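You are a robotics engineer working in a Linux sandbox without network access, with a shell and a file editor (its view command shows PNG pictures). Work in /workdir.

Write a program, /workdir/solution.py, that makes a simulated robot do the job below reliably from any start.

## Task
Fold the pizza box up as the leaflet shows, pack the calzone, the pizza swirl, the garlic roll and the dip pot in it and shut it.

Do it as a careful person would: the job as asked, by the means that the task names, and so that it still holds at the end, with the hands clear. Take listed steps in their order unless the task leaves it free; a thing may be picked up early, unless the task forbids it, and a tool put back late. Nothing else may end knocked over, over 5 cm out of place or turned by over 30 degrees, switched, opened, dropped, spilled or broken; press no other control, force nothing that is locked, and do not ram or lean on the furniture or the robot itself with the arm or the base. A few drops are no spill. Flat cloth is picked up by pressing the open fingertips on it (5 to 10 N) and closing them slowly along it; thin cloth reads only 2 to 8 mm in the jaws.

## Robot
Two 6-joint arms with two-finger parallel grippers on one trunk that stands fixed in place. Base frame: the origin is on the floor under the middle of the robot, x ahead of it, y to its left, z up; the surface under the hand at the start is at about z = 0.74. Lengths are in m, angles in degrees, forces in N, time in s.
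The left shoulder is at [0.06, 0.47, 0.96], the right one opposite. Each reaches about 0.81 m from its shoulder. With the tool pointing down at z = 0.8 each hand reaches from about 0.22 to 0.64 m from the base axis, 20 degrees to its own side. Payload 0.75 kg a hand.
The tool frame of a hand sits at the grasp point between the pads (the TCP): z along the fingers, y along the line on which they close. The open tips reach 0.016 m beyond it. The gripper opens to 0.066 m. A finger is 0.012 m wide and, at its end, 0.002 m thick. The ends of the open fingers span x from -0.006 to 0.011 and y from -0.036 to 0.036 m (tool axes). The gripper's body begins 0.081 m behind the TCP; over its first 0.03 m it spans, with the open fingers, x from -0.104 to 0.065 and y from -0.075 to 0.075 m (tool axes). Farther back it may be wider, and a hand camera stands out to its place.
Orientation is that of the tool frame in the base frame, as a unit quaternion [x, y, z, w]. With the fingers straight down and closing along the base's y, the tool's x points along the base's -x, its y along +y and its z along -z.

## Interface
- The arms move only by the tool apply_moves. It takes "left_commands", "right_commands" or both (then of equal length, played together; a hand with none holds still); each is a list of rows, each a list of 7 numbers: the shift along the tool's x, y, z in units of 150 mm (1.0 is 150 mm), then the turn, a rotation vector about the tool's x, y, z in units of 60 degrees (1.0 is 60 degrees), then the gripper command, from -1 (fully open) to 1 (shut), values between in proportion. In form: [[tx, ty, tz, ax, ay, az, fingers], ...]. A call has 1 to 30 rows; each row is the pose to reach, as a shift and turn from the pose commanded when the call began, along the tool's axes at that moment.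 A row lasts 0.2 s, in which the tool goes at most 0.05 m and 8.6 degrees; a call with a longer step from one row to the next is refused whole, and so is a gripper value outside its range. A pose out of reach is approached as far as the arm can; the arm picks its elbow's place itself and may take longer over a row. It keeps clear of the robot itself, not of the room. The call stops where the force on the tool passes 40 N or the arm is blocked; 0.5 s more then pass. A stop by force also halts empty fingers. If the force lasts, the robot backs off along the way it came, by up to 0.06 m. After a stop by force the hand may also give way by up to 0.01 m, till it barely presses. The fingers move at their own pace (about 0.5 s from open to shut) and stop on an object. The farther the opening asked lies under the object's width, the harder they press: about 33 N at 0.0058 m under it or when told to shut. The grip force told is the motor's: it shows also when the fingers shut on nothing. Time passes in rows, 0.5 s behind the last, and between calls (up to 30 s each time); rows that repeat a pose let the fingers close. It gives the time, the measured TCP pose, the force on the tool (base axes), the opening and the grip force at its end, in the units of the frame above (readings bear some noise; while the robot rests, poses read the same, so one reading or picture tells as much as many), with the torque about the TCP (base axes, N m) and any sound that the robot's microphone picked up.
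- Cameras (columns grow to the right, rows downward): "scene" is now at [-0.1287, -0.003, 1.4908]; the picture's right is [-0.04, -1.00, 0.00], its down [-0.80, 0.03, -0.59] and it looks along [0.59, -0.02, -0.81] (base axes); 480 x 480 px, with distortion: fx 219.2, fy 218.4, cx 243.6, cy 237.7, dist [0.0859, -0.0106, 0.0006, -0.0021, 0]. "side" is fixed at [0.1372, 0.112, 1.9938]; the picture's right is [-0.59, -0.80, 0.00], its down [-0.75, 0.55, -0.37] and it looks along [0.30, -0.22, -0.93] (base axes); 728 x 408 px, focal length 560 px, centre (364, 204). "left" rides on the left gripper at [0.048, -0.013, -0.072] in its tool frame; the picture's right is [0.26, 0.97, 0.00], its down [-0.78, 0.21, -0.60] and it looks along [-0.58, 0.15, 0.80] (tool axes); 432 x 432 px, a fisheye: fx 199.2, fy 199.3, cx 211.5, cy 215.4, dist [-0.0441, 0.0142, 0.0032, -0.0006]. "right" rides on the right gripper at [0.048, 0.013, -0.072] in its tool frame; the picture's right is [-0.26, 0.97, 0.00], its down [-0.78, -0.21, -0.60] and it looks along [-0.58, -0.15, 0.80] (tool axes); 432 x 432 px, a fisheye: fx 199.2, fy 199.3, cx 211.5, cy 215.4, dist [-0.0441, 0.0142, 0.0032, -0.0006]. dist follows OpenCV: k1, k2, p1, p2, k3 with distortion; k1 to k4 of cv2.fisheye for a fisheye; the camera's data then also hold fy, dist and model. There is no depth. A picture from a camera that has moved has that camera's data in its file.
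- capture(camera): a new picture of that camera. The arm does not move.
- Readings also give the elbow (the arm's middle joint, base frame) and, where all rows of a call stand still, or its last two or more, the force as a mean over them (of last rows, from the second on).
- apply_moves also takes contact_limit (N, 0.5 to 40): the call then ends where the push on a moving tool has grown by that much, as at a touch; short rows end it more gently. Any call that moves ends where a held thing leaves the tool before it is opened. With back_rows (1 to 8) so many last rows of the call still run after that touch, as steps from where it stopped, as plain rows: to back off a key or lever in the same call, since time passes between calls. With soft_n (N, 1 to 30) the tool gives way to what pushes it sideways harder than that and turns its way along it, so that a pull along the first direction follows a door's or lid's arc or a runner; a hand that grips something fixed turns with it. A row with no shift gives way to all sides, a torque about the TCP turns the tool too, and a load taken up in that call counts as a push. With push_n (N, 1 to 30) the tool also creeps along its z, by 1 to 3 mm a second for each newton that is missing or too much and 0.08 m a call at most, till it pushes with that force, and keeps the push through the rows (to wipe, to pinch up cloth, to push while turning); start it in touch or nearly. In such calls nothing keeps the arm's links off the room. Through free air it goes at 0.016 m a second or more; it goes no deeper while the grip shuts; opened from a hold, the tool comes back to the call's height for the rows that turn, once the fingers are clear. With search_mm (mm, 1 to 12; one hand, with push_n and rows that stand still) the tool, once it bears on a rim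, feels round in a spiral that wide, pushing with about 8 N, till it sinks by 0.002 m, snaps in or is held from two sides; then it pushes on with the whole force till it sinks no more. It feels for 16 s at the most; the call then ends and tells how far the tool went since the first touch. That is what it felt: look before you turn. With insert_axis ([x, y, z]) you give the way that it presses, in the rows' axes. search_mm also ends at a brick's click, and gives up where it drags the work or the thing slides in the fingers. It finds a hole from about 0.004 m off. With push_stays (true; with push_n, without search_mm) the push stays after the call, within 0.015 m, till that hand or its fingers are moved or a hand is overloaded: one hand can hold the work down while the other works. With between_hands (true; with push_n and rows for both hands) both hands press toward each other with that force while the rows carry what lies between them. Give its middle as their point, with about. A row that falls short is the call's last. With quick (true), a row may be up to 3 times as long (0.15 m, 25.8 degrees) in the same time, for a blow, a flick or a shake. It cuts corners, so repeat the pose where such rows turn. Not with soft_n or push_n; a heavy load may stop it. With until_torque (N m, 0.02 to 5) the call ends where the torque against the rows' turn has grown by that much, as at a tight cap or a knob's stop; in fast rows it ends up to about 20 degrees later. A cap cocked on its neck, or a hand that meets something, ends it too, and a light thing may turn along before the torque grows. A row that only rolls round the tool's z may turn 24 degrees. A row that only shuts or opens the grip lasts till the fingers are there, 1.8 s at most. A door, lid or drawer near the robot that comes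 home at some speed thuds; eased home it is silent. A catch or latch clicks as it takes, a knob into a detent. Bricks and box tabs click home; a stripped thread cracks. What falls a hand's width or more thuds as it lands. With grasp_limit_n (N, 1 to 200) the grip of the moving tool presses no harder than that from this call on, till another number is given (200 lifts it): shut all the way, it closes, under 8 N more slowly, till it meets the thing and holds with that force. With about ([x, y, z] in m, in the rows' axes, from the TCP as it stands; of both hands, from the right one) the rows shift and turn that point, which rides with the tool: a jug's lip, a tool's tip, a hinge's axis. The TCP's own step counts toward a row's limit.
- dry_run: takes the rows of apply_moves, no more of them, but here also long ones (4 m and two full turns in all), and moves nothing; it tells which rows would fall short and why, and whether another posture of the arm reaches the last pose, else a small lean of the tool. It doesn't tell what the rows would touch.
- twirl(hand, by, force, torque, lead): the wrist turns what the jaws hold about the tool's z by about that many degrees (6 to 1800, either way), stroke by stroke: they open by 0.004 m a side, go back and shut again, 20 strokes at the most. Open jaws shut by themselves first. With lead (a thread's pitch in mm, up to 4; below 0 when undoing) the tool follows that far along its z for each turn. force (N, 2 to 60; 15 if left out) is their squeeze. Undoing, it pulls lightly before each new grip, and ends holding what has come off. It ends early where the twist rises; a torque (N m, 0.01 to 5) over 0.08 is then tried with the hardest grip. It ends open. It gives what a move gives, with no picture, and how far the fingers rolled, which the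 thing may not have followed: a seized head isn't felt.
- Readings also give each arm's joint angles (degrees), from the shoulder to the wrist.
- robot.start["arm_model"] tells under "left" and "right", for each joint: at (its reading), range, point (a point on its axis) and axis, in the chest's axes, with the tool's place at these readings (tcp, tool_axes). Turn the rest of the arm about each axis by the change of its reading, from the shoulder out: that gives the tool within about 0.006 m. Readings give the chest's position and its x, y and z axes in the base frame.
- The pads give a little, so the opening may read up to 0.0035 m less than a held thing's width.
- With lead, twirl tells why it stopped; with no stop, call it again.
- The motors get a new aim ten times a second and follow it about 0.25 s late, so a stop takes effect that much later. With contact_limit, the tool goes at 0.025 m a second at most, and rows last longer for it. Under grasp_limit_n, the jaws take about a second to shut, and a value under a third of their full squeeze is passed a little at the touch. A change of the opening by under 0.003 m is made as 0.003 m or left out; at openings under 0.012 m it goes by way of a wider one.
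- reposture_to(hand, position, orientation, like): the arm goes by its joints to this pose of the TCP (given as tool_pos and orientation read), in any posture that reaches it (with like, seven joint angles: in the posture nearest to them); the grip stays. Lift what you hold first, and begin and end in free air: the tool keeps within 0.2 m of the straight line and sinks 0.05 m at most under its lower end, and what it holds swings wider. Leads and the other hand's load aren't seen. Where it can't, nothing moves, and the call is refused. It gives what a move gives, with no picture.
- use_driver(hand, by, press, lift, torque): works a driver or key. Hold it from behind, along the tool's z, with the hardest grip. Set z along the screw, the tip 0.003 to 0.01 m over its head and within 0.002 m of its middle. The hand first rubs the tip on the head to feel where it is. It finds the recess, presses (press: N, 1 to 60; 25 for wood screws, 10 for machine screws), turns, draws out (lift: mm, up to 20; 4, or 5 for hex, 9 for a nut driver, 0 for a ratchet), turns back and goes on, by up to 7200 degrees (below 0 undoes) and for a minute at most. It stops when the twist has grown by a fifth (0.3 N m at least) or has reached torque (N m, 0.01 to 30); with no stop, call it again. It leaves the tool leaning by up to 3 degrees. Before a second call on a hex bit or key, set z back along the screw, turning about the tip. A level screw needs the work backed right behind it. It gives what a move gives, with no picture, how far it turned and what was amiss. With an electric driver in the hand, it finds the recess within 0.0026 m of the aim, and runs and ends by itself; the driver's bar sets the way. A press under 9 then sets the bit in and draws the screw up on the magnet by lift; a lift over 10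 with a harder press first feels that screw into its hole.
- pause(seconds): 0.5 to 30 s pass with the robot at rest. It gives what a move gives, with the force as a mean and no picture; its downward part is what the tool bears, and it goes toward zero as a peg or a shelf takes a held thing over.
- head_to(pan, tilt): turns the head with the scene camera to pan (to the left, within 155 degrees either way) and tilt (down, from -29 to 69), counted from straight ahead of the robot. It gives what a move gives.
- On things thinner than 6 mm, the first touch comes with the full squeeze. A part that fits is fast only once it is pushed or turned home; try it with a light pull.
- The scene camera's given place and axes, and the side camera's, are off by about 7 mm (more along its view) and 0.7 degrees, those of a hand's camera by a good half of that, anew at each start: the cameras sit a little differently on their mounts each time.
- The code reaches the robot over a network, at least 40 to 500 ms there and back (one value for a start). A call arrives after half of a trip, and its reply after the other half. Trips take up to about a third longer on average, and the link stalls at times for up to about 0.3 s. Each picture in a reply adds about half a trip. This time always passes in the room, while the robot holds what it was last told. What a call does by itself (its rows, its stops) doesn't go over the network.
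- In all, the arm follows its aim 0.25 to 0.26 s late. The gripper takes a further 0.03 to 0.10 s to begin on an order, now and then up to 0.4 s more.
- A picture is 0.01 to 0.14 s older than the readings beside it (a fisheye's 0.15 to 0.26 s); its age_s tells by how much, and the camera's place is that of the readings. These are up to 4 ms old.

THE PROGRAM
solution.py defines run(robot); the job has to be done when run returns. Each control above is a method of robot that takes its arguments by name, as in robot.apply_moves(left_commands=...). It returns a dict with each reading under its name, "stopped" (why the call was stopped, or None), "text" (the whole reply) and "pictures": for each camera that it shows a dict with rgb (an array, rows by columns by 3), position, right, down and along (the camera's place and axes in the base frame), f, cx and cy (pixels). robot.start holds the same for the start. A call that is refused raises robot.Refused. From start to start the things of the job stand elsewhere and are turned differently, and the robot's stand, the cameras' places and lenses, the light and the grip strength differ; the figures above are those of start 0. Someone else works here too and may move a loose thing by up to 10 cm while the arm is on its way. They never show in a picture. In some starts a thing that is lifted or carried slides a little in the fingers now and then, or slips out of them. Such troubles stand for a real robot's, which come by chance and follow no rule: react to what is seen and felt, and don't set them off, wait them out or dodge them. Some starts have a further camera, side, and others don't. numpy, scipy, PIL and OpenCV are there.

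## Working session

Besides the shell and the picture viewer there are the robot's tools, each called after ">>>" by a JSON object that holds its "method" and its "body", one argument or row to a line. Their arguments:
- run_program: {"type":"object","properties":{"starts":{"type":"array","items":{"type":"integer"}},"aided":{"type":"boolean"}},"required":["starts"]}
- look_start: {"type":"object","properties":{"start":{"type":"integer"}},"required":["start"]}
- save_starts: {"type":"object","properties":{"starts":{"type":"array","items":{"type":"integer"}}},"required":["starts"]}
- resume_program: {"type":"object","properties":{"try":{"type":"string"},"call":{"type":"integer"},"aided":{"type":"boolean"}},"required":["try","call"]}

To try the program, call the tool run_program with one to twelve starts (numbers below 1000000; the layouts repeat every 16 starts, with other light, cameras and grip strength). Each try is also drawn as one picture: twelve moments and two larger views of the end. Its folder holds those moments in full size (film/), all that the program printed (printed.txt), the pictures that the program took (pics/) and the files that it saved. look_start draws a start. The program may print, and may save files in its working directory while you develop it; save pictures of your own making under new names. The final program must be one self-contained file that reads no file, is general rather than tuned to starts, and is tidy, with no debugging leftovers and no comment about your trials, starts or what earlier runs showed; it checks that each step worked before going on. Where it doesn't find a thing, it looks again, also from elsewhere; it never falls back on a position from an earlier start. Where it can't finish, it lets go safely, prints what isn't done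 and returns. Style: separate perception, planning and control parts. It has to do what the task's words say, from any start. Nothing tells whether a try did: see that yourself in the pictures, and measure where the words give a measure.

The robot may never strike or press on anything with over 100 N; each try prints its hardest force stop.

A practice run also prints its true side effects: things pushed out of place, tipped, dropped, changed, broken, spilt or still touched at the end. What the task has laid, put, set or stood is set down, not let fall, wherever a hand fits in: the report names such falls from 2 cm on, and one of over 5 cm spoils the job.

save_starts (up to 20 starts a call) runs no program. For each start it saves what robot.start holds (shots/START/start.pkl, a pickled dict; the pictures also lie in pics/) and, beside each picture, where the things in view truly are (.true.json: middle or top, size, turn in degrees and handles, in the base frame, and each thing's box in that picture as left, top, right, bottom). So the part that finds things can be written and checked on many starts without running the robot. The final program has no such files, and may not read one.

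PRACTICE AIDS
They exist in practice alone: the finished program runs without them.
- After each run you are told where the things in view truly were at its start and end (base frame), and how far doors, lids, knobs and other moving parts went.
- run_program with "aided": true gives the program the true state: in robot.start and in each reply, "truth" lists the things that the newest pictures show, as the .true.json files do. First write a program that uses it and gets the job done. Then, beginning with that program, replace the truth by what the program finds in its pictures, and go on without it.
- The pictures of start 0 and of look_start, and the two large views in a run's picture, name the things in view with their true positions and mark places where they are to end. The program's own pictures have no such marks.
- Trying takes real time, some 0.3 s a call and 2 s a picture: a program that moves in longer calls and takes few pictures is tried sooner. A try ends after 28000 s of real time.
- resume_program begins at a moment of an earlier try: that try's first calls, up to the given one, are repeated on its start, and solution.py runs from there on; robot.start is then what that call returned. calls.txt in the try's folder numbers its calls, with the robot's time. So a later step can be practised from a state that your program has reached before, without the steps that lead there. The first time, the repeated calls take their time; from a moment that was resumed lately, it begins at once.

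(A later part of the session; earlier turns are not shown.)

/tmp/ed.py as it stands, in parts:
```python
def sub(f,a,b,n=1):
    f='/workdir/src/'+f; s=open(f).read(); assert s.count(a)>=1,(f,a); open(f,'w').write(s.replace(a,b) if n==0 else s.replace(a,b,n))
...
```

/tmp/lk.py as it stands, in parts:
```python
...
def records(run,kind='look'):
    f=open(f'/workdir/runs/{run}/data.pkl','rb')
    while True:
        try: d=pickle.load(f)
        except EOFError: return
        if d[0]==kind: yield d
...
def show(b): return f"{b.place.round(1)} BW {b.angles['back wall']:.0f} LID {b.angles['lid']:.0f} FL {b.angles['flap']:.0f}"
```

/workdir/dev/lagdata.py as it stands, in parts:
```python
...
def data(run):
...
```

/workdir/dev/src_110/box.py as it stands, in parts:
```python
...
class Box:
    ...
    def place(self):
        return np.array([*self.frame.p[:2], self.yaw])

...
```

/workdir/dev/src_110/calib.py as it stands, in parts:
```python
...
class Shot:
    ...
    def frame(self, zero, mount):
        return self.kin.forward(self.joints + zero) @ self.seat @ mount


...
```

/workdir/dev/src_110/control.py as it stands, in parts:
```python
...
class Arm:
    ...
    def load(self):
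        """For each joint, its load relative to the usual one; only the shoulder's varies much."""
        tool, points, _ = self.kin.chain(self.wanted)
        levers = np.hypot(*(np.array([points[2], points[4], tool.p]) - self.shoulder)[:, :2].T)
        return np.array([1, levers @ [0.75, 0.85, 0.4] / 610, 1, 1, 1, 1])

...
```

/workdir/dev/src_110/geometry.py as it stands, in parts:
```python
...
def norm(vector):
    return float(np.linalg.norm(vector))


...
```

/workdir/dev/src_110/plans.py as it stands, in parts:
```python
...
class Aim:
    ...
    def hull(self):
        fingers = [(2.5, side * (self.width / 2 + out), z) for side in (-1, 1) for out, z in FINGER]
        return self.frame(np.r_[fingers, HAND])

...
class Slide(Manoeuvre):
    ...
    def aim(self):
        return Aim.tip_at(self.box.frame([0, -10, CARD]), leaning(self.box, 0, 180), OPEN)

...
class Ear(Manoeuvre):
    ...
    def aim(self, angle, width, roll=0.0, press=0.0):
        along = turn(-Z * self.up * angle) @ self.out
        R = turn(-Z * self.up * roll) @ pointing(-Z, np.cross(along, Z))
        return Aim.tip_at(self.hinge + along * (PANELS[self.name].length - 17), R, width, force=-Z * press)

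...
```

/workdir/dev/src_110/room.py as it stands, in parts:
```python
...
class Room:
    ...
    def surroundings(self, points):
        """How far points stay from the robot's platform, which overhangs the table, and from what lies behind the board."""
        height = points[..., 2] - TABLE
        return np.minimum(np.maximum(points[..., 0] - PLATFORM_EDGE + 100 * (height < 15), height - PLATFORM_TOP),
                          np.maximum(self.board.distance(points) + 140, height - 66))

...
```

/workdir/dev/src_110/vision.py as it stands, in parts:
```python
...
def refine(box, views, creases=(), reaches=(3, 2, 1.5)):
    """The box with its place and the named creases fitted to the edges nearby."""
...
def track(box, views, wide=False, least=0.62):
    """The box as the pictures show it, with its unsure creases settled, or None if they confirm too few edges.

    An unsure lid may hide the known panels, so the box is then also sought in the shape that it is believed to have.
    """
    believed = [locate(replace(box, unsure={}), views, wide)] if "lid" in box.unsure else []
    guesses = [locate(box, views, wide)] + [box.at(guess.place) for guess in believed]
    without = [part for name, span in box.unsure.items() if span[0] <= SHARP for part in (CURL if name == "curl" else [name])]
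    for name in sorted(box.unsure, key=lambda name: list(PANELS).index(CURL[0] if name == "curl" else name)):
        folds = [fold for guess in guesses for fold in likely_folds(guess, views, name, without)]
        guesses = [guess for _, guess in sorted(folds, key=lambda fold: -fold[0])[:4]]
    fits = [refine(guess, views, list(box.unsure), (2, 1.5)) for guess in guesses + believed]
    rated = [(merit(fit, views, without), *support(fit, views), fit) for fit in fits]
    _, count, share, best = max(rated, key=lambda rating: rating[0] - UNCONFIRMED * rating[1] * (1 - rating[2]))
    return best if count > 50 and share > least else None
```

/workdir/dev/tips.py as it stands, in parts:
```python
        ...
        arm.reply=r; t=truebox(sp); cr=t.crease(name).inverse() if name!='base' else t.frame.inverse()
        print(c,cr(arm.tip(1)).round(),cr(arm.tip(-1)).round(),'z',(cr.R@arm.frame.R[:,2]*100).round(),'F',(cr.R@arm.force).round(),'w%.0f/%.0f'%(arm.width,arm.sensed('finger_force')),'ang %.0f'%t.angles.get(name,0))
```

```bash
cd /workdir; cat > /tmp/t14.py <<'E'
exec(open('/tmp/lk.py').read())
R=pickle.load(open('/tmp/fits2.pkl','rb'))
for run,c,b,t,A,B,C in R:
    if (run[-3:],c) in (('190',1079),('182',1130),('183',977),('190',1071)):
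        print(run,c,'prior',show(b),b.unsure); print('  true',show(t))
        for f in A+B+C: print('   ',show(f[0]),'%.0f %d %.2f'%f[1:], '%.0f'%(f[1]-.35*f[2]*(1-f[3])))
E
python /tmp/t14.py; tail -60 runs/110_start190/detail.txt | cut -c1-220
```

```text
110_start182 1130 prior [377.4 -43.1   8.3] BW 88 LID 92 FL 87 {'back wall': (24, 96), 'lid': (2, 98), 'flap': (53, 98)}
  true [382. -47.   7.] BW 88 LID 92 FL 87
    [369.6 -41.8   9.1] BW 92 LID 84 FL 82 37 229 0.96 34
    [369.7 -42.3   9.5] BW 92 LID 84 FL 89 35 236 0.95 31
    [371.6 -57.4  10.4] BW 94 LID 83 FL 60 45 228 0.80 29
    [372.4 -59.2   9.6] BW 92 LID 84 FL 86 37 226 0.80 22
    [369.9 -41.    8.7] BW 87 LID 91 FL 87 32 294 0.95 26
    [384.5 -47.3   8.1] BW 92 LID 92 FL 87 38 341 0.93 29
    [370.1 -41.5   8.9] BW 87 LID 90 FL 87 32 293 0.97 29
110_start183 977 prior [340.3 -86.8   9.7] BW 88 LID 92 FL 87 {'back wall': (24, 96), 'lid': (2, 98), 'flap': (53, 98)}
  true [344. -88.   9.] BW 88 LID 92 FL 87
    [333.7 -91.2  10.7] BW 93 LID 83 FL 85 43 221 0.96 40
    [333.3 -91.3  10.4] BW 93 LID 83 FL 85 42 218 0.97 39
    [333.4 -92.5   9.7] BW 94 LID 83 FL 78 41 208 0.98 39
    [332.3 -92.   10.3] BW 94 LID 79 FL 92 58 255 0.98 56
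    [334.6 -91.1  11.3] BW 89 LID 88 FL 87 49 225 0.98 48
    [334.4 -91.1  11. ] BW 89 LID 88 FL 87 50 222 0.98 48
    [334.2 -91.1  11.1] BW 89 LID 88 FL 87 50 223 0.97 48
110_start190 1071 prior [378.7 -24.2   3.1] BW 90 LID 67 FL 74 {'lid': (55, 79), 'flap': (53, 98)}
  true [382. -20.   3.] BW 90 LID 68 FL 72
    [383.7 -23.3   4. ] BW 90 LID 68 FL 72 36 197 0.62 9
    [383.6 -22.    4.1] BW 90 LID 68 FL 52 32 155 0.61 11
    [383.7 -23.4   3.8] BW 90 LID 67 FL 92 23 312 0.45 -37
    [383.7 -23.3   3.8] BW 90 LID 67 FL 98 23 317 0.45 -39
    [383.7 -23.2   4. ] BW 90 LID 68 FL 74 35 199 0.62 9
    [379.2 -23.7   2.4] BW 90 LID 68 FL 72 12 196 0.59 -16
    [381.9 -23.7   2.5] BW 90 LID 68 FL 73 34 198 0.68 12
110_start190 1079 prior [381.6 -24.6   2.9] BW 88 LID 92 FL 87 {'back wall': (24, 96), 'lid': (2, 98), 'flap': (53, 98)}
  true [382. -19.   4.] BW 69 LID 39 FL 72
    [381.4 -25.4   2.7] BW 53 LID 35 FL 76 170 571 0.94 158
    [381.4 -26.3   2.6] BW 55 LID 32 FL 79 171 571 0.93 158
    [381.7 -25.2   2.8] BW 49 LID 39 FL 81 164 537 0.95 154
    [381.7 -25.3   2.8] BW 49 LID 39 FL 75 168 541 0.95 158
    [382.  -23.6   2.1] BW 90 LID 88 FL 87 46 271 0.93 39
    [382.1 -23.9   2.4] BW 90 LID 88 FL 87 46 273 0.94 41
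    [382.  -23.7   2.2] BW 90 LID 88 FL 87 47 271 0.94 41
809 t1425 done raise the lid
809 t1425 station Wing [ 399.3 -139.7   29.7] -> [ 387. -147.   12.]
814 t1441 look 1 at [ 400. -134.   30.] moved [0.7 5.7 0.3] err [-4.2 -7.3 -1.6] 
831 t1468 look 1 at [ 389. -141.   13.] moved [2. 6. 1.] err [ 3.3 -3.9 -2. ] 
839 t1479 look 1 at [ 389.  -141.    12.9] moved [-3.3  3.9  2. ] err [ 0.2 -5.7 -1.5] 
854 t1534 look 1 at [ 387. -142.   12.] moved [-2.2  4.7  0.5] err [-0.5 -6.5 -0.5] BW 41(+2) LID 13(-2) fW 87(-3) 
869 t1590 look 1 at [ 386.  -143.    11.7] moved [-0.5  5.5  0.2] err [-0.6 -5.9 -0.8] BW 42(+2) LID 12(-3) fW 89(+1) 
869 t1590 nBE=90 nS=89 BW=42 nFE=90 LID=12 FW=90 FL=-8 fW=89 fBE=90 IW=97 WT=82 fFE=90 fS=89 box 386 -143 741 yaw 12 tilt 0
869 t1590 done turn in the far wing
872 t1598 look 1 at [ 386.  -143.    11.7] moved [0.6 5.9 0.8] err [ 0.7 -7.2 -1.3] 
886 t1651 look 1 at [ 388.  -142.    11.4] moved [1.3 8.2 1. ] err [-1.8 -8.2 -0.5] BW 42(+2) LID 12(-2) nW 88(+1) 
886 t1651 nBE=90 nS=89 BW=42 nFE=90 nW=88 LID=12 FW=90 FL=-8 fW=89 fBE=90 IW=97 WT=82 fFE=90 fS=89 box 388 -142 741 yaw 11 tilt 0
886 t1651 done turn in the near wing
889 t1658 look 1 at [ 388.  -142.    11.4] moved [1.8 8.2 0.5] err [ 0.3 -7.8 -0.4] 
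904 t1695 look 1 at [ 389.  -142.    11.4] moved [0.7 7.8 0.4] err [-1.4 -4.8 -0.4] BW 42(-4) LID 16(+5) FL 73(-4) 
906 t1700 nBE=90 nS=89 BW=42 nFE=90 nW=88 LID=16 FW=90 FL=73 fW=88 fBE=90 IW=97 WT=82 fFE=90 fS=89 box 388 -142 741 yaw 11 tilt 0
906 t1700 done turn in the flap
906 t1700 station Packing [ 387.6 -146.8   11. ] -> [387. -26.   2.]
910 t1711 look 1 at [ 388. -142.   11.] moved [ 0.4  4.8 -0. ] err [-3.4 -5.2 -0.9] 
925 t1735 look 1 at [387.  -20.    3.1] moved [0.  6.  1.1] err [ 0.9 -6.1 -0.6] 
927 t1736 foods
930 t1742 foods piz [475. 225. 750.] e8 dip [632. 222. 750.] e10 gar [552. 223. 750.] e8 cal [394. 227. 750.] e5
933 t1753 foods piz [475. 226. 750.] e7 cal [394. 227. 750.] e5
939 t1760 ready calzone True off 5
953 t1782 look 1 at [387.  -20.    3.1] moved [-0.9  6.1  0.6] err [ 1.1 -5.6 -0.7] 
955 t1783 foods cal [344.  -4. 742.] e6
955 t1783 nBE=90 nS=89 BW=41 nFE=90 nW=88 LID=16 FW=90 FL=73 fW=88 fBE=90 IW=97 WT=82 fFE=90 fS=89 box 387 -20 741 yaw 3 tilt 0
955 t1783 done pack the calzone
958 t1787 look 1 at [387.  -20.    3.1] moved [-1.1  5.6  0.7] err [ 1.1 -5.6 -0.7] 
960 t1789 foods cal [346.  -3. 742.] e5
963 t1795 foods piz [472. 226. 750.] e6 gar [551. 225. 750.] e7
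969 t1803 ready pizza swirl True off 6
986 t1829 look 1 at [387.  -20.    3.1] moved [-1.1  5.6  0.7] err [ 1.  -5.5 -0.7] 
988 t1830 foods piz [424.   6. 742.] e9 cal [346.  -4. 742.] e6
988 t1830 nBE=90 nS=89 BW=41 nFE=90 nW=88 LID=16 FW=90 FL=73 fW=88 fBE=90 IW=97 WT=82 fFE=90 fS=89 box 387 -20 741 yaw 3 tilt 0
988 t1830 done pack the pizza swirl
991 t1834 look 1 at [387.  -20.    3.1] moved [-1.   5.5  0.7] err [ 0.8 -5.6 -0.6] 
993 t1836 foods piz [424.   6. 742.] e9 cal [347.  -2. 742.] e3
996 t1843 foods dip [631. 222. 750.] e10 gar [551. 225. 750.] e7
1002 t1850 ready garlic roll True off 7
1019 t1876 look 1 at [387.  -20.    2.8] moved [-0.8  5.6  0.3] err [ 1.2 -5.6 -0.5] 
1021 t1877 foods gar [427. -62. 742.] e8 piz [423.   6. 742.] e10 cal [346.  -1. 742.] e3
1021 t1877 nBE=90 nS=89 BW=41 nFE=90 nW=88 LID=16 FW=90 FL=73 fW=88 fBE=90 IW=97 WT=82 fFE=90 fS=89 box 387 -20 741 yaw 3 tilt 0
1021 t1877 done pack the garlic roll
1024 t1881 look 1 at [387.  -20.    2.8] moved [-1.2  5.6  0.5] err [ 0.9 -5.6 -0.4] 
1026 t1883 foods piz [424.   6. 742.] e10 gar [427. -61. 742.] e7 cal [347.  -2. 742.] e3
1029 t1890 foods dip [632. 223. 750.] e9
1033 t1895 ready dip pot True off 9
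1048 t1920 look 1 at [382.  -20.    3.4] moved [-5.9  5.6  1. ] err [ 1.  -6.2 -0.9] 
1050 t1921 foods gar [423. -61. 742.] e8 piz [419.   6. 742.] e8 cal [343.  -1. 742.] e2
1050 t1921 nBE=90 nS=89 BW=41 nFE=90 nW=88 LID=16 FW=90 FL=73 fW=88 fBE=90 IW=97 WT=82 fFE=90 fS=89 box 382 -20 741 yaw 3 tilt 0
1050 t1921 done pack the dip pot
1053 t1928 look 1 at [382.  -20.    3.4] moved [-1.   6.2  0.9] err [-3.3 -4.2 -0.3] 
1078 t1968 FAIL shut the lid the box is not where it was ['shut', 'close_lid', 'look'] nBE=90 nS=89 BW=69 nFE=90 nW=88 LID=39 FW=90 FL=72 fW=88 fBE=90 IW=97 WT=82 fFE=90 fS=89 box 382 -19 741 yaw 4 tilt 0
1079 t1968 look 1 at [382. -19.   4.] moved [0.4 5.6 1.1] err [-0.6 -6.4 -1.3] BW 69(-16) LID 39(-4) FL 72(+4) BAD
1082 t1976 look 1 at [382.  -19.    3.5] moved [0.6 6.4 0.8] err [-2.4 -4.5 -0.3] 
1099 t2001 look 1 at [382. -19.   4.] moved [2.4 4.5 0.8] err [ 0.1 -5.1 -1.9] LID 69(-0) FL 72(-2) 
1141 t2057 look 1 at [383. -17.   3.] moved [0.9 7.1 0.9] err [  4.  -10.8  -0.6] BW 88(+5) LID 92(-1) FL 87(-32) BAD
1141 t2057 nBE=90 nS=89 BW=88 nFE=90 nW=88 LID=92 FW=90 FL=87 fW=88 fBE=90 IW=97 WT=82 fFE=90 fS=89 box 383 -17 741 yaw 3 tilt 0
1141 t2057 done shut the lid
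```

```bash
cd /workdir; python - <<'E'
exec(open('/tmp/ed.py').read())
sub('vision.py','''    fits = [refine(guess, views, list(box.unsure), (2, 1.5)) for guess in guesses + believed]
''','''    fits = [refine(guess, views, list(box.unsure), (2, 1.5)) for guess in guesses]
    fits += [refine(guess, views, list(box.unsure)) for guess in believed]
''')
E
grep -n -A32 "done turn in the flap" runs/110_start189/detail.txt | cut -c1-330; cat src/room.py
```

```text
96:801 t1620 done turn in the flap
97-801 t1620 station Packing [ 349.8 -164.    18.1] -> [353. -60.   6.]
98-805 t1632 look 1 at [ 355. -160.   16.] moved [ 5.2  4.  -2.1] err [-2.   0.7 -0.4] 
99-822 t1658 look 1 at [356.  -59.    5.6] moved [ 3.   1.  -0.4] err [-1.2 -1.4  0. ] 
100-824 t1660 foods
101-827 t1665 foods piz [309. 153. 750.] e2 gar [386. 159. 750.] e1 cal [227. 151. 750.] e1
102-830 t1675 foods piz [310. 153. 750.] e3 cal [226. 152. 750.] e2
103-836 t1683 ready calzone True off 2
104-841 STOP stopped in row 3 (left hand): the held thing left the tool; the commanded pose is now the measured one
105-848 t1704 look 1 at [356.  -59.    5.6] moved [ 1.2  1.4 -0. ] err [-1.4 -1.4  0. ] 
106-850 t1706 foods
107-853 t1711 foods piz [309. 153. 750.] e2 gar [386. 159. 750.] e1 cal [217. 148. 750.] e2
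108-856 t1721 foods piz [309. 152. 750.] e3 cal [216. 151. 750.] e1
109-862 t1730 ready calzone True off 1
110-863 TEXT left hand out of reach, approached as far as the arm can: row 2 (row 2: the arm would meet the robot's body; s
111-863 t1732 FAIL pack the calzone the left arm fell short ['pack', 'carry_food', 'carry_food'] FW=90 IW=97 WT=82 fS=90 nS=90 fFE=90 nFE=90 FL=74 LID=17 fW=87 nW=88 BW=40 fBE=90 nBE=90 box 356 -59 741 yaw 6 tilt 0
112-870 t1744 look 1 at [356.  -59.    5.6] moved [ 1.4  1.4 -0. ] err [-1.1 -1.2 -0. ] 
113-872 t1746 foods
114-875 t1751 foods piz [309. 153. 750.] e2 gar [385. 158. 750.] e3 cal [217. 152. 750.] e2
115-878 t1762 foods piz [310. 152. 750.] e4 cal [217. 147. 750.] e3
116-884 t1771 ready calzone True off 3
117-886 TEXT left hand out of reach, approached as far as the arm can: row 1 (row 1: the arm would meet the robot's body; s
118-899 t1796 look 1 at [356.  -59.    5.6] moved [1.1 1.2 0. ] err [-1.4 -1.3 -0. ] 
119-901 t1798 foods cal [307. -37. 742.] e4
120-901 t1798 FW=90 IW=97 WT=82 fS=90 nS=90 fFE=90 nFE=90 FL=74 LID=17 fW=87 nW=88 BW=40 fBE=90 nBE=90 box 356 -59 741 yaw 6 tilt 0
121-901 t1798 done pack the calzone
122-904 t1802 look 1 at [356.  -59.    5.6] moved [1.4 1.3 0. ] err [-1.3 -1.2  0. ] 
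123-906 t1804 foods cal [307. -38. 742.] e4
124-909 t1810 foods piz [309. 154. 750.] e2 gar [385. 159. 750.] e2
125-915 t1818 ready pizza swirl False off 2
126-919 t1824 foods piz [309. 154. 750.] e2 gar [385. 159. 750.] e2
127-924 t1831 ready pizza swirl True off 2
128-941 t1857 look 1 at [356.  -59.    5.6] moved [ 1.3  1.2 -0. ] err [-1.4 -1.3  0. ] 
from calib import *

# ---------------------------------------------------------------------------
# Perception: the free part of the table
# ---------------------------------------------------------------------------

BOARD_TOP = 10.0
PLATFORM_EDGE, PLATFORM_TOP = 189.0, 110.0


@dataclass
class Line:
    """A line on the table; distances are positive on the side away from which `outward` points."""

    point: np.ndarray
    outward: np.ndarray

    def distance(self, points):
        return (self.point - points[..., :2]) @ self.outward


@dataclass
class Room:
    """The lines that bound the free part of the table, and the board's middle and long axis."""

    near: Line
    right: Line
    leaflet: Line
    board: Line
    board_frame: Frame

    def support(self, points):
        """How far points lie within the table's edges."""
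        return np.minimum(self.near.distance(points), self.right.distance(points))

    def on_board(self, points):
        return (np.abs(self.board_frame.inverse()(points)[..., :2]) < [180, 72]).all(-1)

    def surroundings(self, points):
        """How far points stay from the robot's platform, which overhangs the table, and from what lies behind the board."""
        height = points[..., 2] - TABLE
        return np.minimum(np.maximum(points[..., 0] - PLATFORM_EDGE + 100 * (height < 15), height - PLATFORM_TOP),
                          np.maximum(self.board.distance(points) + 140, height - 66))

    def clearance(self, points):
        """How far points stay from the surroundings, the leaflet and the board with the food."""
        height = points[..., 2] - TABLE
        return np.minimum.reduce([self.surroundings(points), np.maximum(self.board.distance(points), height - 36),
                                  np.maximum(self.leaflet.distance(points) + 0.28 * height, height - 275)])


class TopView:
    """The table as seen from above, without the blank."""

    STEP = 3.0

    def __init__(self, view, blank):
        self.corner = np.array([150.0, -780.0])
        xs, ys = (start + self.STEP * np.arange(count) for start, count in zip(self.corner, (260, 420)))
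        self.rgb, usable = view.from_above(xs, ys)
        flat = blank.frame.inverse()(np.stack(np.meshgrid(xs, ys, [TABLE], indexing="ij"), -1)[:, :, 0])
        covered = np.any([inside(panel.outline, flat) for panel in PANELS.values()], 0)
        self.white = np.median(self.rgb[covered & usable], 0)
        hidden = ~usable & (xs[:, None] > blank.frame.p[0]) & (ys > -480)
        self.free = 1.0 - cv2.dilate(np.uint8(covered | hidden), np.ones((5, 5)))
        self.blank = 1.0 * cv2.erode(np.uint8(covered), np.ones((3, 3)))
        self.slopes = np.gradient(cv2.GaussianBlur(np.log(self.rgb + 10), (0, 0), 1.0), axis=(0, 1))

    def first_line(self, start, heading, length, slides, spins, standing=False):
        """The first straight edge of this length that is met from a point outward.

        The foot of a standing card brightens outward and does not cross the blank.
        """
        signs = (1,) if standing else (1, -1)
        steps, along = np.arange(40, 480, self.STEP), np.linspace(-length / 2, length / 2, 70)
        fits = []
        for spin in spins:
            outward, sideways = turn(Z * (heading + spin))[:2, :2].T
            across = np.max([np.tensordot(sign * outward, self.slopes, 1) for sign in signs], (0, 3))
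            strength = np.maximum(across - np.abs(np.tensordot(sideways, self.slopes, 1)).mean(-1), 0) ** 2
            for slide in slides:
                middles = start + np.outer(steps, turn(Z * heading)[:2, 0]) + slide * turn(Z * heading)[:2, 1]
                pixels = ((middles[:, None] + np.outer(along, sideways) - self.corner) / self.STEP)[..., ::-1]
                weight = View.at(self.free, pixels)
                score = (View.at(strength / (strength + 0.012 ** 2), pixels) * weight).sum(1) / np.maximum(weight.sum(1), 25)
                score *= View.at(self.blank, pixels).max(1) * standing < 0.5
                fits += [(value, Line(middle, outward)) for value, middle in zip(score, middles) if value > 0.55]
        if not fits:
            return Line(start + steps[-1] * turn(Z * heading)[:2, 0], turn(Z * heading)[:2, 0])
        nearest = min(line.distance(start) for _, line in fits)
        return max((fit for fit in fits if fit[1].distance(start) < nearest + 18), key=lambda fit: fit[0])[1]

    def board(self, within):
        """The frame of the wooden board: x along it, away from the robot."""
        tint = np.log((self.rgb + 10) / (self.white + 10))
        wood = cv2.morphologyEx(np.uint8(tint[..., 0] - tint[..., 2] > 0.42), cv2.MORPH_OPEN, np.ones((3, 3)))
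        count, labels = cv2.connectedComponents(wood)
        patches = [self.corner + self.STEP * np.argwhere(labels == label) for label in range(1, count)]
        patches = [patch[within(patch) > 0] for patch in patches]
        patch = max(patches, key=len, default=[])
        if len(patch) < 1200:
            raise Failure("the board with the food is not in sight")
        middle, size, angle = cv2.minAreaRect(np.float32(patch))
        yaw = (angle + 90 * (size[1] > size[0]) + 90) % 180 - 90
        return Frame(turn(Z * yaw), [*middle, TABLE + BOARD_TOP])


def survey(view, blank):
    top, middle = TopView(view, blank), blank.frame.p[:2]
    near = top.first_line(middle, 180, 800, [0], [-1.5, 0, 1.5])
    leaflet = top.first_line(middle, 0, 380, np.arange(-240, 241, 30), np.arange(-20, 21, 2), standing=True)
    right = top.first_line(near.point + [160, 0], -90, 280, [0], [-1.5, 0, 1.5])
    frame = top.board(lambda points: np.minimum(near.distance(points), right.distance(points)))
    return Room(near, right, leaflet, Line(frame([0, -57.5, 0])[:2], frame.R[:2, 1]), frame)
```

```bash
cd /workdir; grep -B6 -A6 "STOP" runs/110_start184/detail.txt | cut -c1-260; grep -B6 -A6 "STOP" runs/109_start174/detail.txt | cut -c1-260; ls runs/110_start189
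```

```text
110 t191 look 2 at [ 318.  -230.    -9.1] moved [ 4.  -0.6  0. ] err [-5.   0.6  0.3] fS 18(+3) 
113 t194 look 1 at [ 318.  -230.    -9.1] moved [ 5.  -0.6 -0.3] err [-5.   1.2  0.3] 
134 t228 lever from 113 fS 18>49>24 d -13 1 0
140 t242 look 2 at [ 305.  -229.    -9.1] moved [-8.  -0.2 -0.3] err [-5.   0.6  0.2] fS 24(+4) 
140 t242 station Lever [ 300.  -228.4   -8.9] -> [ 327.  -206.    -8.9]
143 t246 look 1 at [ 305.  -229.    -9.1] moved [ 5.  -0.6 -0.2] err [-5.1  0.9  0. ] 
148 STOP stopped in row 4 (right hand): the force on the tool passed its limit at 40 N (the readings are from after the
148 t253 FAIL fold up the far side the right arm stopped in row 4 (right hand): the force on the tool passed its limit at 40 N (the readings are from after the stop); the commanded pose is now the measured one ['fold_up', 'prise', 'approach'] fS=24 box 308 -22
152 t260 station Lever [ 299.9 -228.1   -9.1] -> [ 327.  -206.    -9.1]
155 t266 look 1 at [ 308.  -228.    -9.1] moved [ 8.1  0.1 -0. ] err [-6.3  1.  -0. ] 
165 t280 look 1 at [ 334.  -207.    -9.5] moved [ 6.2 -0.4 -0.2] err [-5.5  0.8  0.1] 
186 t310 lever from 165 fS 24>67>36 d -4 0 -0
192 t324 look 2 at [ 330.  -207.    -9.7] moved [ 1.5 -0.8 -0.3] err [-5.8  1.5  0.4] fS 36(+4) 
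69 t112  box 445 -104 741 yaw -36 tilt 0
69 t112 done survey the table
74 t120 look 1 at [ 445.  -104.   -35.5] moved [0.7 6.  0.7] err [-1.  -5.5 -0.7] 
96 STOP stopped in row 2 (right hand): the force on the tool passed its limit at 40 N (the readings are from after the
98 t150 lever from 74 fS 0>24>8 d -3 4 0
105 t165 look 2 at [ 442.  -100.   -35.2] moved [-2.   9.5  1. ] err [-0.9 -6.2 -0.5] fS 8(+1) 
108 t168 look 1 at [ 442.  -100.   -35.2] moved [0.9 6.2 0.5] err [-0.7 -5.5 -0.4] 
136 t206 lever from 108 fS 8>43>20 d -11 6 1
142 t219 look 2 at [431.  -94.  -33.9] moved [-10.3  11.5   1.8] err [-1.  -5.7 -0.4] fS 20(+1) 
145 t222 look 1 at [431.  -94.  -33.9] moved [1.  5.7 0.4] err [-1.  -5.  -0.5] 
calls.txt
ck_1.pkl
ck_10.pkl
ck_11.pkl
ck_12.pkl
ck_13.pkl
ck_14.pkl
ck_15.pkl
ck_16.pkl
ck_17.pkl
ck_2.pkl
ck_3.pkl
ck_4.pkl
ck_5.pkl
ck_6.pkl
ck_7.pkl
ck_8.pkl
ck_9.pkl
data.pkl
detail.txt
film
film.png
log.pkl
pics
printed.txt
solution.py
sync.txt
```

```bash
cd /workdir; cat src/devjob.py | head -80; grep -h "TEXT" runs/110_start189/detail.txt | cut -c1-600; python - <<'E'
import pickle
L=pickle.load(open('/workdir/runs/110_start189/log.pkl','rb')); print(type(L),len(L)); 
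E
```

```text
from job import *
from aided import *
import traceback
class Dev(Job):
    def note(self,*a):
        with open('detail.txt','a') as f: print('%d t%.0f'%(self.robot.calls,self.robot.clock),*a,file=f)
    def keep(self,kind,*data):
        with open('data.pkl','ab') as f: pickle.dump((kind,self.robot.calls,*data),f)
    def look(self,views):
        t=truebox(self.robot); cr=[n for k in self.box.unsure for n in(CURL if k=='curl' else[k])]; before=self.box
        self.keep('look',[(v.picture,v.frame) for v in views],self.box,t)
        super().look(views)
        e=self.box.place-t.place; e[2]=(e[2]+180)%360-180
        bad=norm(e*[1,1,3])>14 or any(abs(self.box.angles[n]-t.angles[n])>14 for n in cr)
        self.note('look',len(views),'at',t.place,'moved',t.place-before.place,'err',e,*['%s %.0f(%+.0f)'%(SHORT[TN.get(n,n)],t.angles[n],self.box.angles[n]-t.angles[n]) for n in cr],'BAD'*bad)
    def see_food(self,view,middle,reach):
        T={n:self.robot.truth[n] for n in FOODS if n in self.robot.truth}
        P={n:Frame(turn(Z*t['yaw']),[1000*t['centre'][0],1000*t['centre'][1],1000*t['foot_top_z'][0]]) for n,t in T.items()}
        self.keep('foods',view.picture,view.frame,middle,reach,self.room,self.box,P,T)
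        seen=super().see_food(view,middle,reach)
        self.note('foods',*['%s %s e%.0f'%(n[:3],p.p.round(),norm(p.p-P[n].p) if n in P else -1) for n,p in seen.items()]); return seen
    def lies_ready(self,food,plan):
        t=self.robot.truth[food]; r=super().lies_ready(food,plan); t=self.robot.truth[food]
        self.keep('ready',self.robot.log[-1][3]['pictures']['left'],self.left.zero,self.left.mount,food,plan,self.room,t,self.left.reply)
        self.note('ready',food,r,'off %.0f'%norm(1000*np.array(t['centre'][:2])-plan.place.p[:2])); return r
    def carry_food(self,plan,goal):
        r=super().carry_food(plan,goal)
        if not r: print('LOST',self.robot.calls)
        return r
    def lever(self,plan):
        a=truebox(self.robot); c=self.robot.calls
        try: super().lever(plan)
        finally:
            b=truebox(self.robot); top=max([0]+[t.get('now',0) for cc,n,k,r in self.robot.log if cc>c for t in r.get('truth') or [] if t['name'].endswith(TN[plan.name])])
            self.note('lever from %d %s %.0f>%.0f>%.0f'%(c,SHORT[TN[plan.name]],a.angles[plan.name],top,b.angles[plan.name]),'d %.0f %.0f %.0f'%tuple(b.place-a.place))
    def station(self,work):
        g=self.better_place(work)
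        if g is not None: self.note('station',work[0][0].__name__,self.box.place,'->',g.place)
        super().station(work)
def drive(robot,resume=None,until=99,cls=Dev,fresh=False,step=None,tries=3):
    spy=Spy(robot)
    if resume: job,first=restore(spy,'/workdir/runs/'+resume); job.__class__=cls
    else: job,first=cls(spy),0
    if fresh:
        spy.calls=fresh
        for a in job.arms: a.reply=robot.start; a.restart(a.width)
        job.box=truebox(spy)
    job.food=getattr(job,'food',{}); job.filled=getattr(job,'filled',False); job.doubts=getattr(job,'doubts',{}); job.misses=0
    for a in job.arms: a.adrift=getattr(a,'adrift',False)
    if step is not None: first=step
    try:
        for k,(label,step) in enumerate(job.steps()):
            if k<first: continue
            if k>=until: break
            for attempt in range(tries):
                try: step(); break
                except Failure as e:
                    where=[f.name for f in traceback.extract_tb(e.__traceback__)][1:4]
                    job.note('FAIL',label,e,where,spy.state()); print('FAIL',label,spy.calls,str(e)[:70],where[-1])
                    job.clear()
                    if attempt==tries-1: return
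            job.note(spy.state()); job.note('done',label); checkpoint(spy,(job,k+1),str(k+1))
            if k==0 and not resume: job.keep('room',job.room,job.box,job.eye,job.scene().picture); checkpoint(spy,(job,k+1),str(k+1))
        else: job.clear()
    except Exception: print(traceback.format_exc()[-900:])
    finally:
        spy._w=[]; spy.show('END '+label)
        spy.log=[(c,n,k,{a:b for a,b in r.items() if a not in('pictures','arm_model')}) for c,n,k,r in spy.log]; spy.save()

_realign=Arm.realign
def _logged(arm):
    e=(arm.surprise()+arm.sag-JOINT_SAG)*(np.abs(arm.travel)>0.3); was=arm.adrift; c=arm.robot.calls
    _realign(arm)
    with open('sync.txt','a') as f: print(c,arm.name,int(was),int(arm.robot.calls>c),int(arm.adrift),*e.round(2),file=f)
Arm.realign=_logged
554 TEXT heard: click, click
863 TEXT left hand out of reach, approached as far as the arm can: row 2 (row 2: the arm would meet the robot's body; s
886 TEXT left hand out of reach, approached as far as the arm can: row 1 (row 1: the arm would meet the robot's body; s
<class 'list'> 1068
```

```bash
cd /workdir; cat > /tmp/t15.py <<'E'
exec(open('/tmp/lk.py').read())
L=pickle.load(open('/workdir/runs/110_start189/log.pkl','rb'))
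for c,n,k,r in L:
    if c in (863,886): print(c,r['text'][:520].replace('\n',' | ')); print(r['left_tool_pos'],r['left_joint angles'])
import glob,os
for f in sorted(glob.glob('/workdir/runs/1[01][0-9]_*/data.pkl')):
    run=os.path.basename(os.path.dirname(f))
    if run[:3] not in('109','110'): continue
    for d in records(run,'ready'):
        plan,room=d[6],d[7]; h=plan.aim().hull(); s=room.surroundings(h)
        if s.min()<22: print(run,d[1],d[5],plan.place.p.round(),'margin %.1f'%plan.margin,'surr %.1f'%s.min(),s.argmin(),h[s.argmin()].round(), 'z',(plan.aim().frame.R[:,2]).round(2))
# slide forces
for f in sorted(glob.glob('/workdir/runs/110_*/log.pkl')):
    L=pickle.load(open(f,'rb'))
    F=[np.linalg.norm(r['right_ft_force']) for c,n,k,r in L if 'right_ft_force' in r and r['right_grip_width']>0.0655 and r['right_tool_pos'][2]<0.78 and abs(Rotation.from_quat(r['right_orientation']).as_matrix()[0,0]-1)<.25]
    print(f[14:26],np.round(F))
E
python /tmp/t15.py
```

```text
863 clock: 1732.1 | left_tool_pos: [0.2276, 0.1548, 0.7946] | left_orientation: [0.574, 0.783, -0.237, 0.041] | left_ft_force: [-1.9, 5.3, 4.1] | left_torque: [0.05, 0.19, -0.07] | left_grip_width: 0.0658 | left_finger_force: 0.0 | left_joint angles: [48.0, 18.6, 0.0, 129.2, 53.0, 32.8, -70.2] | left_elbow: [0.1619, 0.357, 1.225] | left hand out of reach, approached as far as the arm can: row 2 (row 2: the arm would meet the robot's body; short by 0.003 m and 0.0 degrees) | right_tool_pos: [0.3287, -0.4866, 1.0415] | right_orientation: [0.0
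[0.2276, 0.1548, 0.7946] [48.0, 18.6, 0.0, 129.2, 53.0, 32.8, -70.2]
886 clock: 1774.7 | left_tool_pos: [0.2236, 0.1432, 0.7823] | left_orientation: [0.679, 0.693, -0.242, 0.011] | left_ft_force: [2.6, -1.5, 4.1] | left_torque: [0.06, -0.07, 0.09] | left_grip_width: 0.0658 | left_finger_force: 0.0 | left_joint angles: [48.7, 24.2, 0.0, 122.5, 46.7, 39.8, -78.5] | left_elbow: [0.1773, 0.337, 1.2089] | left hand out of reach, approached as far as the arm can: row 1 (row 1: the arm would meet the robot's body; short by 0.003 m and 1.0 degrees) | right_tool_pos: [0.3287, -0.4866, 1.0416] | right_orientation: [0.
[0.2236, 0.1432, 0.7823] [48.7, 24.2, 0.0, 122.5, 46.7, 39.8, -78.5]
109_start168 881 calzone [280.  87. 750.] margin 6.5 surr 5.7 24 [322. 162. 804.] z [-0.2 -0.3 -0.9]
109_start168 914 pizza swirl [361.  82. 750.] margin 10.0 surr 9.1 24 [327. 159. 803.] z [ 0.2 -0.3 -0.9]
109_start168 946 garlic roll [437.  80. 750.] margin 10.0 surr 5.9 24 [390. 158. 788.] z [ 0.4 -0.4 -0.9]
109_start168 979 dip pot [517.  74. 750.] margin 10.0 surr 12.0 24 [463. 147. 788.] z [ 0.4 -0.3 -0.9]
109_start169 794 calzone [345. 120. 750.] margin 6.5 surr 5.2 24 [379. 200. 804.] z [-0.2 -0.3 -0.9]
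109_start169 825 pizza swirl [428. 120. 750.] margin 10.0 surr 14.1 24 [383. 191. 803.] z [ 0.2 -0.2 -0.9]
109_start169 856 garlic roll [505. 125. 750.] margin 10.0 surr 9.9 24 [447. 196. 788.] z [ 0.4 -0.3 -0.9]
109_start169 887 dip pot [583. 124. 750.] margin 10.0 surr 14.0 9 [590. 198. 820.] z [ 0.4 -0.3 -0.9]
109_start170 860 calzone [267.  54. 750.] margin 7.7 surr 2.7 24 [287. 136. 803.] z [-0.  -0.3 -0.9]
109_start170 892 pizza swirl [347.  49. 750.] margin 10.0 surr 8.6 24 [318. 128. 803.] z [ 0.2 -0.3 -0.9]
109_start170 925 garlic roll [426.  45. 750.] margin 10.0 surr 6.5 24 [383. 125. 788.] z [ 0.3 -0.4 -0.9]
109_start170 957 dip pot [502.  43. 750.] margin 10.0 surr 8.4 24 [452. 119. 788.] z [ 0.4 -0.4 -0.9]
109_start171 811 calzone [291.  87. 750.] margin 10.0 surr 5.0 24 [320. 167. 803.] z [-0.  -0.3 -0.9]
109_start171 844 pizza swirl [371.  78. 750.] margin 10.0 surr 14.3 24 [336. 155. 803.] z [ 0.2 -0.3 -0.9]
109_start171 877 garlic roll [450.  68. 750.] margin 10.0 surr 14.0 9 [472. 139. 820.] z [ 0.4 -0.4 -0.9]
109_start171 910 dip pot [526.  58. 750.] margin 10.0 surr 14.0 9 [543. 130. 820.] z [ 0.4 -0.3 -0.9]
109_start172 775 calzone [352.  77. 750.] margin 8.1 surr 3.1 24 [363. 161. 803.] z [ 0.  -0.3 -0.9]
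109_start172 808 pizza swirl [433.  81. 750.] margin 10.0 surr 10.4 24 [391. 154. 803.] z [ 0.2 -0.2 -0.9]
109_start172 841 garlic roll [508.  84. 750.] margin 10.0 surr 7.7 24 [454. 157. 788.] z [ 0.4 -0.3 -0.9]
109_start172 874 dip pot [589.  86. 750.] margin 10.0 surr 12.3 24 [529. 154. 788.] z [ 0.4 -0.3 -0.9]
109_start173 965 calzone [227. 149. 750.] margin 0.5 surr 0.5 3 [189. 171. 838.] z [-0.3 -0.3 -0.9]
109_start173 998 pizza swirl [308. 153. 750.] margin 10.0 surr 7.9 24 [273. 230. 803.] z [ 0.2 -0.3 -0.9]
109_start173 1032 garlic roll [384. 159. 750.] margin 8.9 surr 10.5 25 [296. 231. 816.] z [ 0.5 -0.3 -0.8]
109_start173 1070 dip pot [464. 163. 750.] margin 9.2 surr 14.0 9 [456. 237. 820.] z [ 0.5 -0.2 -0.9]
109_start174 1048 calzone [394. 228. 750.] margin 4.2 surr 1.2 24 [424. 308. 804.] z [-0.1 -0.3 -0.9]
109_start174 1081 pizza swirl [478. 228. 750.] margin 10.0 surr 18.8 9 [490. 296. 825.] z [ 0.3 -0.2 -0.9]
109_start174 1112 garlic roll [551. 226. 750.] margin 10.0 surr 14.0 9 [549. 300. 820.] z [ 0.5 -0.2 -0.9]
109_start174 1145 dip pot [632. 226. 750.] margin 10.0 surr 14.0 9 [626. 300. 820.] z [ 0.5 -0.2 -0.9]
109_start175 817 calzone [247.  74. 750.] margin 0.5 surr -1.0 24 [281. 154. 804.] z [-0.2 -0.3 -0.9]
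109_start175 850 pizza swirl [332.  64. 750.] margin 10.0 surr 7.5 24 [303. 144. 803.] z [ 0.2 -0.3 -0.9]
109_start175 862 pizza swirl [249.  54. 750.] margin 7.7 surr 5.0 10 [180.  82. 855.] z [-0.1 -0.3 -0.9]
109_start175 893 garlic roll [406.  61. 750.] margin 9.2 surr 14.0 9 [414. 134. 820.] z [ 0.4 -0.3 -0.9]
109_start175 926 dip pot [487.  52. 750.] margin 10.0 surr 10.3 24 [438. 128. 788.] z [ 0.4 -0.4 -0.9]
110_start176 867 calzone [407.  86. 750.] margin 6.5 surr 5.2 24 [441. 166. 804.] z [-0.2 -0.3 -0.9]
110_start176 899 pizza swirl [490.  84. 750.] margin 10.0 surr 17.9 24 [443. 153. 803.] z [ 0.2 -0.2 -0.9]
110_start176 932 garlic roll [567.  86. 750.] margin 10.0 surr 14.0 9 [578. 159. 820.] z [ 0.4 -0.3 -0.9]
110_start176 965 dip pot [649.  84. 750.] margin 9.1 surr 6.5 25 [562. 165. 805.] z [ 0.5 -0.3 -0.8]
110_start176 975 dip pot [649.  84. 750.] margin 9.1 surr 6.5 25 [562. 165. 805.] z [ 0.5 -0.3 -0.8]
110_start176 985 dip pot [649.  84. 750.] margin 9.1 surr 6.5 25 [562. 165. 805.] z [ 0.5 -0.3 -0.8]
110_start177 818 calzone [311. 108. 750.] margin 5.1 surr 2.1 24 [333. 191. 804.] z [-0.1 -0.3 -0.9]
110_start177 851 pizza swirl [395. 115. 750.] margin 10.0 surr 6.1 24 [353. 189. 803.] z [ 0.2 -0.2 -0.9]
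110_start177 884 garlic roll [471. 124. 750.] margin 9.7 surr 4.7 24 [416. 196. 788.] z [ 0.4 -0.3 -0.9]
110_start177 917 dip pot [550. 132. 750.] margin 10.0 surr 9.9 24 [489. 198. 788.] z [ 0.4 -0.3 -0.9]
110_start178 796 calzone [262. 125. 750.] margin 5.4 surr 2.4 22 [261. 209. 808.] z [-0.2 -0.3 -0.9]
110_start178 822 calzone [258. 129. 750.] margin 6.1 surr 4.6 24 [308. 200. 804.] z [-0.3 -0.3 -0.9]
110_start178 888 pizza swirl [344. 122. 750.] margin 10.0 surr 6.9 24 [308. 198. 803.] z [ 0.2 -0.3 -0.9]
110_start178 920 garlic roll [424. 118. 750.] margin 9.2 surr 14.0 9 [425. 192. 820.] z [ 0.5 -0.2 -0.9]
110_start178 952 dip pot [500. 115. 750.] margin 10.0 surr 14.0 9 [514. 188. 820.] z [ 0.4 -0.3 -0.9]
110_start179 928 calzone [336. 124. 750.] margin 5.4 surr 0.9 24 [347. 208. 803.] z [ 0.  -0.3 -0.9]
110_start179 961 pizza swirl [417. 126. 750.] margin 10.0 surr 11.7 24 [372. 198. 803.] z [ 0.2 -0.2 -0.9]
110_start179 993 garlic roll [491. 134. 750.] margin 10.0 surr 7.5 24 [433. 204. 788.] z [ 0.4 -0.3 -0.9]
110_start179 1026 dip pot [572. 135. 750.] margin 10.0 surr 14.0 9 [578. 209. 820.] z [ 0.4 -0.3 -0.9]
110_start180 839 calzone [363. 151. 750.] margin 10.0 surr 5.1 24 [383. 233. 803.] z [-0.  -0.3 -0.9]
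110_start180 872 pizza swirl [444. 148. 750.] margin 10.0 surr 21.0 9 [468. 213. 825.] z [ 0.3 -0.2 -0.9]
110_start180 905 garlic roll [520. 148. 750.] margin 10.0 surr 14.0 9 [529. 222. 820.] z [ 0.4 -0.3 -0.9]
110_start180 938 dip pot [599. 142. 750.] margin 10.0 surr 14.0 9 [603. 216. 820.] z [ 0.4 -0.3 -0.9]
110_start181 802 calzone [257. 106. 750.] margin 6.5 surr 6.1 24 [291. 186. 804.] z [-0.2 -0.3 -0.9]
110_start181 833 pizza swirl [339. 112. 750.] margin 9.2 surr 13.9 24 [286. 178. 803.] z [ 0.3 -0.2 -0.9]
110_start181 862 garlic roll [414. 121. 750.] margin 9.2 surr 14.0 9 [416. 195. 820.] z [ 0.5 -0.2 -0.9]
110_start181 890 dip pot [494. 127. 750.] margin 10.0 surr 7.4 24 [437. 198. 788.] z [ 0.4 -0.3 -0.9]
110_start182 954 calzone [334. 179. 750.] margin 5.0 surr 0.5 22 [311. 260. 803.] z [ 0.  -0.3 -0.9]
110_start182 986 pizza swirl [415. 180. 750.] margin 10.0 surr 15.2 24 [364. 248. 803.] z [ 0.3 -0.2 -0.9]
110_start182 1019 garlic roll [500. 183. 750.] margin 9.2 surr 14.0 9 [487. 255. 820.] z [ 0.5 -0.2 -0.9]
110_start182 1052 dip pot [579. 187. 750.] margin 10.0 surr 14.0 9 [579. 260. 820.] z [ 0.5 -0.2 -0.9]
110_start183 782 calzone [322. 103. 750.] margin 7.9 surr 2.9 24 [333. 186. 803.] z [ 0.  -0.3 -0.9]
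110_start183 814 pizza swirl [404. 109. 750.] margin 10.0 surr 9.2 24 [362. 182. 803.] z [ 0.2 -0.2 -0.9]
110_start183 847 garlic roll [484. 116. 750.] margin 10.0 surr 7.4 24 [429. 188. 788.] z [ 0.4 -0.3 -0.9]
110_start183 879 dip pot [562. 123. 750.] margin 10.0 surr 11.4 24 [501. 189. 788.] z [ 0.4 -0.3 -0.9]
110_start183 897 dip pot [494. 137. 750.] margin 8.0 surr 3.7 8 [490. 201. 810.] z [ 0.5 -0.2 -0.9]
110_start184 903 calzone [281.  86. 750.] margin 7.3 surr 2.3 24 [301. 168. 803.] z [-0.  -0.3 -0.9]
110_start184 936 pizza swirl [362.  82. 750.] margin 10.0 surr 9.3 24 [328. 159. 803.] z [ 0.2 -0.3 -0.9]
110_start184 969 garlic roll [436.  81. 750.] margin 10.0 surr 5.8 24 [389. 159. 788.] z [ 0.4 -0.4 -0.9]
110_start184 1002 dip pot [517.  73. 750.] margin 10.0 surr 12.8 24 [464. 147. 788.] z [ 0.4 -0.3 -0.9]
110_start185 824 calzone [345. 123. 750.] margin 2.4 surr -2.6 24 [347. 207. 803.] z [ 0.1 -0.3 -0.9]
110_start185 857 pizza swirl [430. 121. 750.] margin 10.0 surr 12.5 24 [384. 191. 803.] z [ 0.2 -0.2 -0.9]
110_start185 888 garlic roll [505. 124. 750.] margin 10.0 surr 10.4 24 [447. 194. 788.] z [ 0.4 -0.3 -0.9]
110_start185 920 dip pot [586. 123. 750.] margin 10.0 surr 14.0 9 [593. 197. 820.] z [ 0.4 -0.3 -0.9]
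110_start189 836 calzone [226. 152. 750.] margin -2.4 surr -2.4 3 [187. 170. 838.] z [-0.3 -0.3 -0.9]
110_start189 862 calzone [216. 151. 750.] margin -11.8 surr -12.3 3 [174. 161. 838.] z [-0.2 -0.4 -0.9]
110_start189 884 calzone [217. 147. 750.] margin -9.1 surr -9.1 3 [180. 169. 838.] z [-0.3 -0.3 -0.9]
110_start189 915 pizza swirl [309. 154. 750.] margin 9.3 surr 4.3 24 [274. 231. 803.] z [ 0.2 -0.3 -0.9]
110_start189 924 pizza swirl [309. 154. 750.] margin 9.3 surr 4.3 24 [274. 231. 803.] z [ 0.2 -0.3 -0.9]
110_start189 957 garlic roll [384. 158. 750.] margin 8.9 surr 10.5 25 [295. 230. 816.] z [ 0.5 -0.3 -0.8]
110_start189 989 dip pot [466. 163. 750.] margin 9.2 surr 14.0 9 [458. 237. 820.] z [ 0.5 -0.2 -0.9]
110_start190 939 calzone [394. 227. 750.] margin 5.2 surr 2.2 24 [424. 307. 804.] z [-0.1 -0.3 -0.9]
110_start190 969 pizza swirl [472. 226. 750.] margin 10.0 surr 18.8 9 [486. 294. 825.] z [ 0.3 -0.2 -0.9]
110_start190 1002 garlic roll [551. 225. 750.] margin 10.0 surr 14.0 9 [549. 298. 820.] z [ 0.5 -0.2 -0.9]
110_start190 1033 dip pot [632. 223. 750.] margin 10.0 surr 14.0 9 [626. 297. 820.] z [ 0.5 -0.2 -0.9]
110_start176 []
110_start177 []
110_start178 []
110_start179 []
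110_start180 []
110_start181 []
110_start182 []
110_start183 []
110_start184 []
110_start185 []
110_start189 []
110_start190 []
```

```bash
cd /workdir; cat > /tmp/t16.py <<'E'
exec(open('/tmp/lk.py').read())
import glob,os,re
for f in sorted(glob.glob('/workdir/runs/109_*/log.pkl')+glob.glob('/workdir/runs/110_*/log.pkl')):
    D=open(f.replace('log.pkl','detail.txt')).read().split('\n')
    L={c:(n,k,r) for c,n,k,r in pickle.load(open(f,'rb'))}
    for i,l in enumerate(D):
        if ' station ' in l and ('Prise' in l or 'Lever' in l) and 'look' in D[i+1] and 'look' in D[i+2]+D[i+3]:
            a=int(D[i+1].split()[0]); out=[]
            for c in range(a+1,a+9):
                r=L[c][2]
                if r['right_grip_width']>.06 and r['right_tool_pos'][2]<.772: out.append('%.0f/%.0f'%(r['right_ft_force'][2],norm(r['right_ft_force'])))
            if len(out)>2: print(f[23:26],a,l.split(' ',3)[3][:60],*out)
E
python /tmp/t16.py
```

```text
168 276 Lever [ 379.6 -230.9   -1.9] -> [ 373.  -194.    -1.9] 3/4 3/9 -6/6 21/23 24/27 23/26 10/13
170 74 Prise [ 365.2 -261.9    2.9] -> [ 340.  -233.     2.9] 3/3 -6/11 -6/6 14/15 9/11 23/27 22/25
170 314 Lever [ 397.2 -252.3   -1.7] -> [ 387.  -274.    -1.7] 3/3 2/3 -3/6 16/16 4/10 6/10 16/18
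171 75 Prise [ 295.3 -193.1   19.9] -> [ 320.  -200.    19.9] 4/5 3/3 1/1 21/21 21/25 18/21 7/11
173 171 Lever [ 286.  -174.9   -4.3] -> [ 320.  -173.    -4.3] 3/3 4/4 19/20 22/26 20/25 5/6
173 233 Prise [ 327.  -172.8   -5.5] -> [ 387.  -173.    -5.5] 4/4 19/19 23/28 21/25 8/10
173 309 Lever [ 389.9 -174.5   -6.5] -> [ 380.  -173.    -6.5] 4/5 1/5 -5/9 18/18 5/12 5/10 19/21
174 205 Lever [411.9 -87.  -37. ] -> [ 460. -126.  -37.] 4/4 -6/13 -5/15 20/20 18/22 19/22 9/15
181 74 Prise [ 428.9 -157.5    0. ] -> [ 400. -193.    0.] 4/5 -6/14 -6/6 18/20 6/13 6/13 10/12
182 140 Prise [ 439.7 -162.4  -10.4] -> [ 414.  -194.   -10.4] 3/4 -0/4 -2/6 18/19 6/13 6/13 12/12
184 155 Lever [ 299.9 -228.1   -9.1] -> [ 327.  -206.    -9.1] 4/4 2/3 22/22 26/31 26/30 28/31
189 142 Lever [ 303.5 -173.6   -4.7] -> [ 327.  -173.    -4.7] 4/4 -5/8 -5/7 19/19 21/26 21/25 7/9
189 206 Prise [ 318.5 -167.2   -0.4] -> [ 380.  -167.    -0.4] 4/4 2/8 -1/4 18/18 20/25 18/23 7/12
190 108 Prise [ 444.3 -105.2  -36.1] -> [ 453.  -206.   -36.1] 2/3 -5/15 2/14 14/18 5/8 20/23 19/22
```

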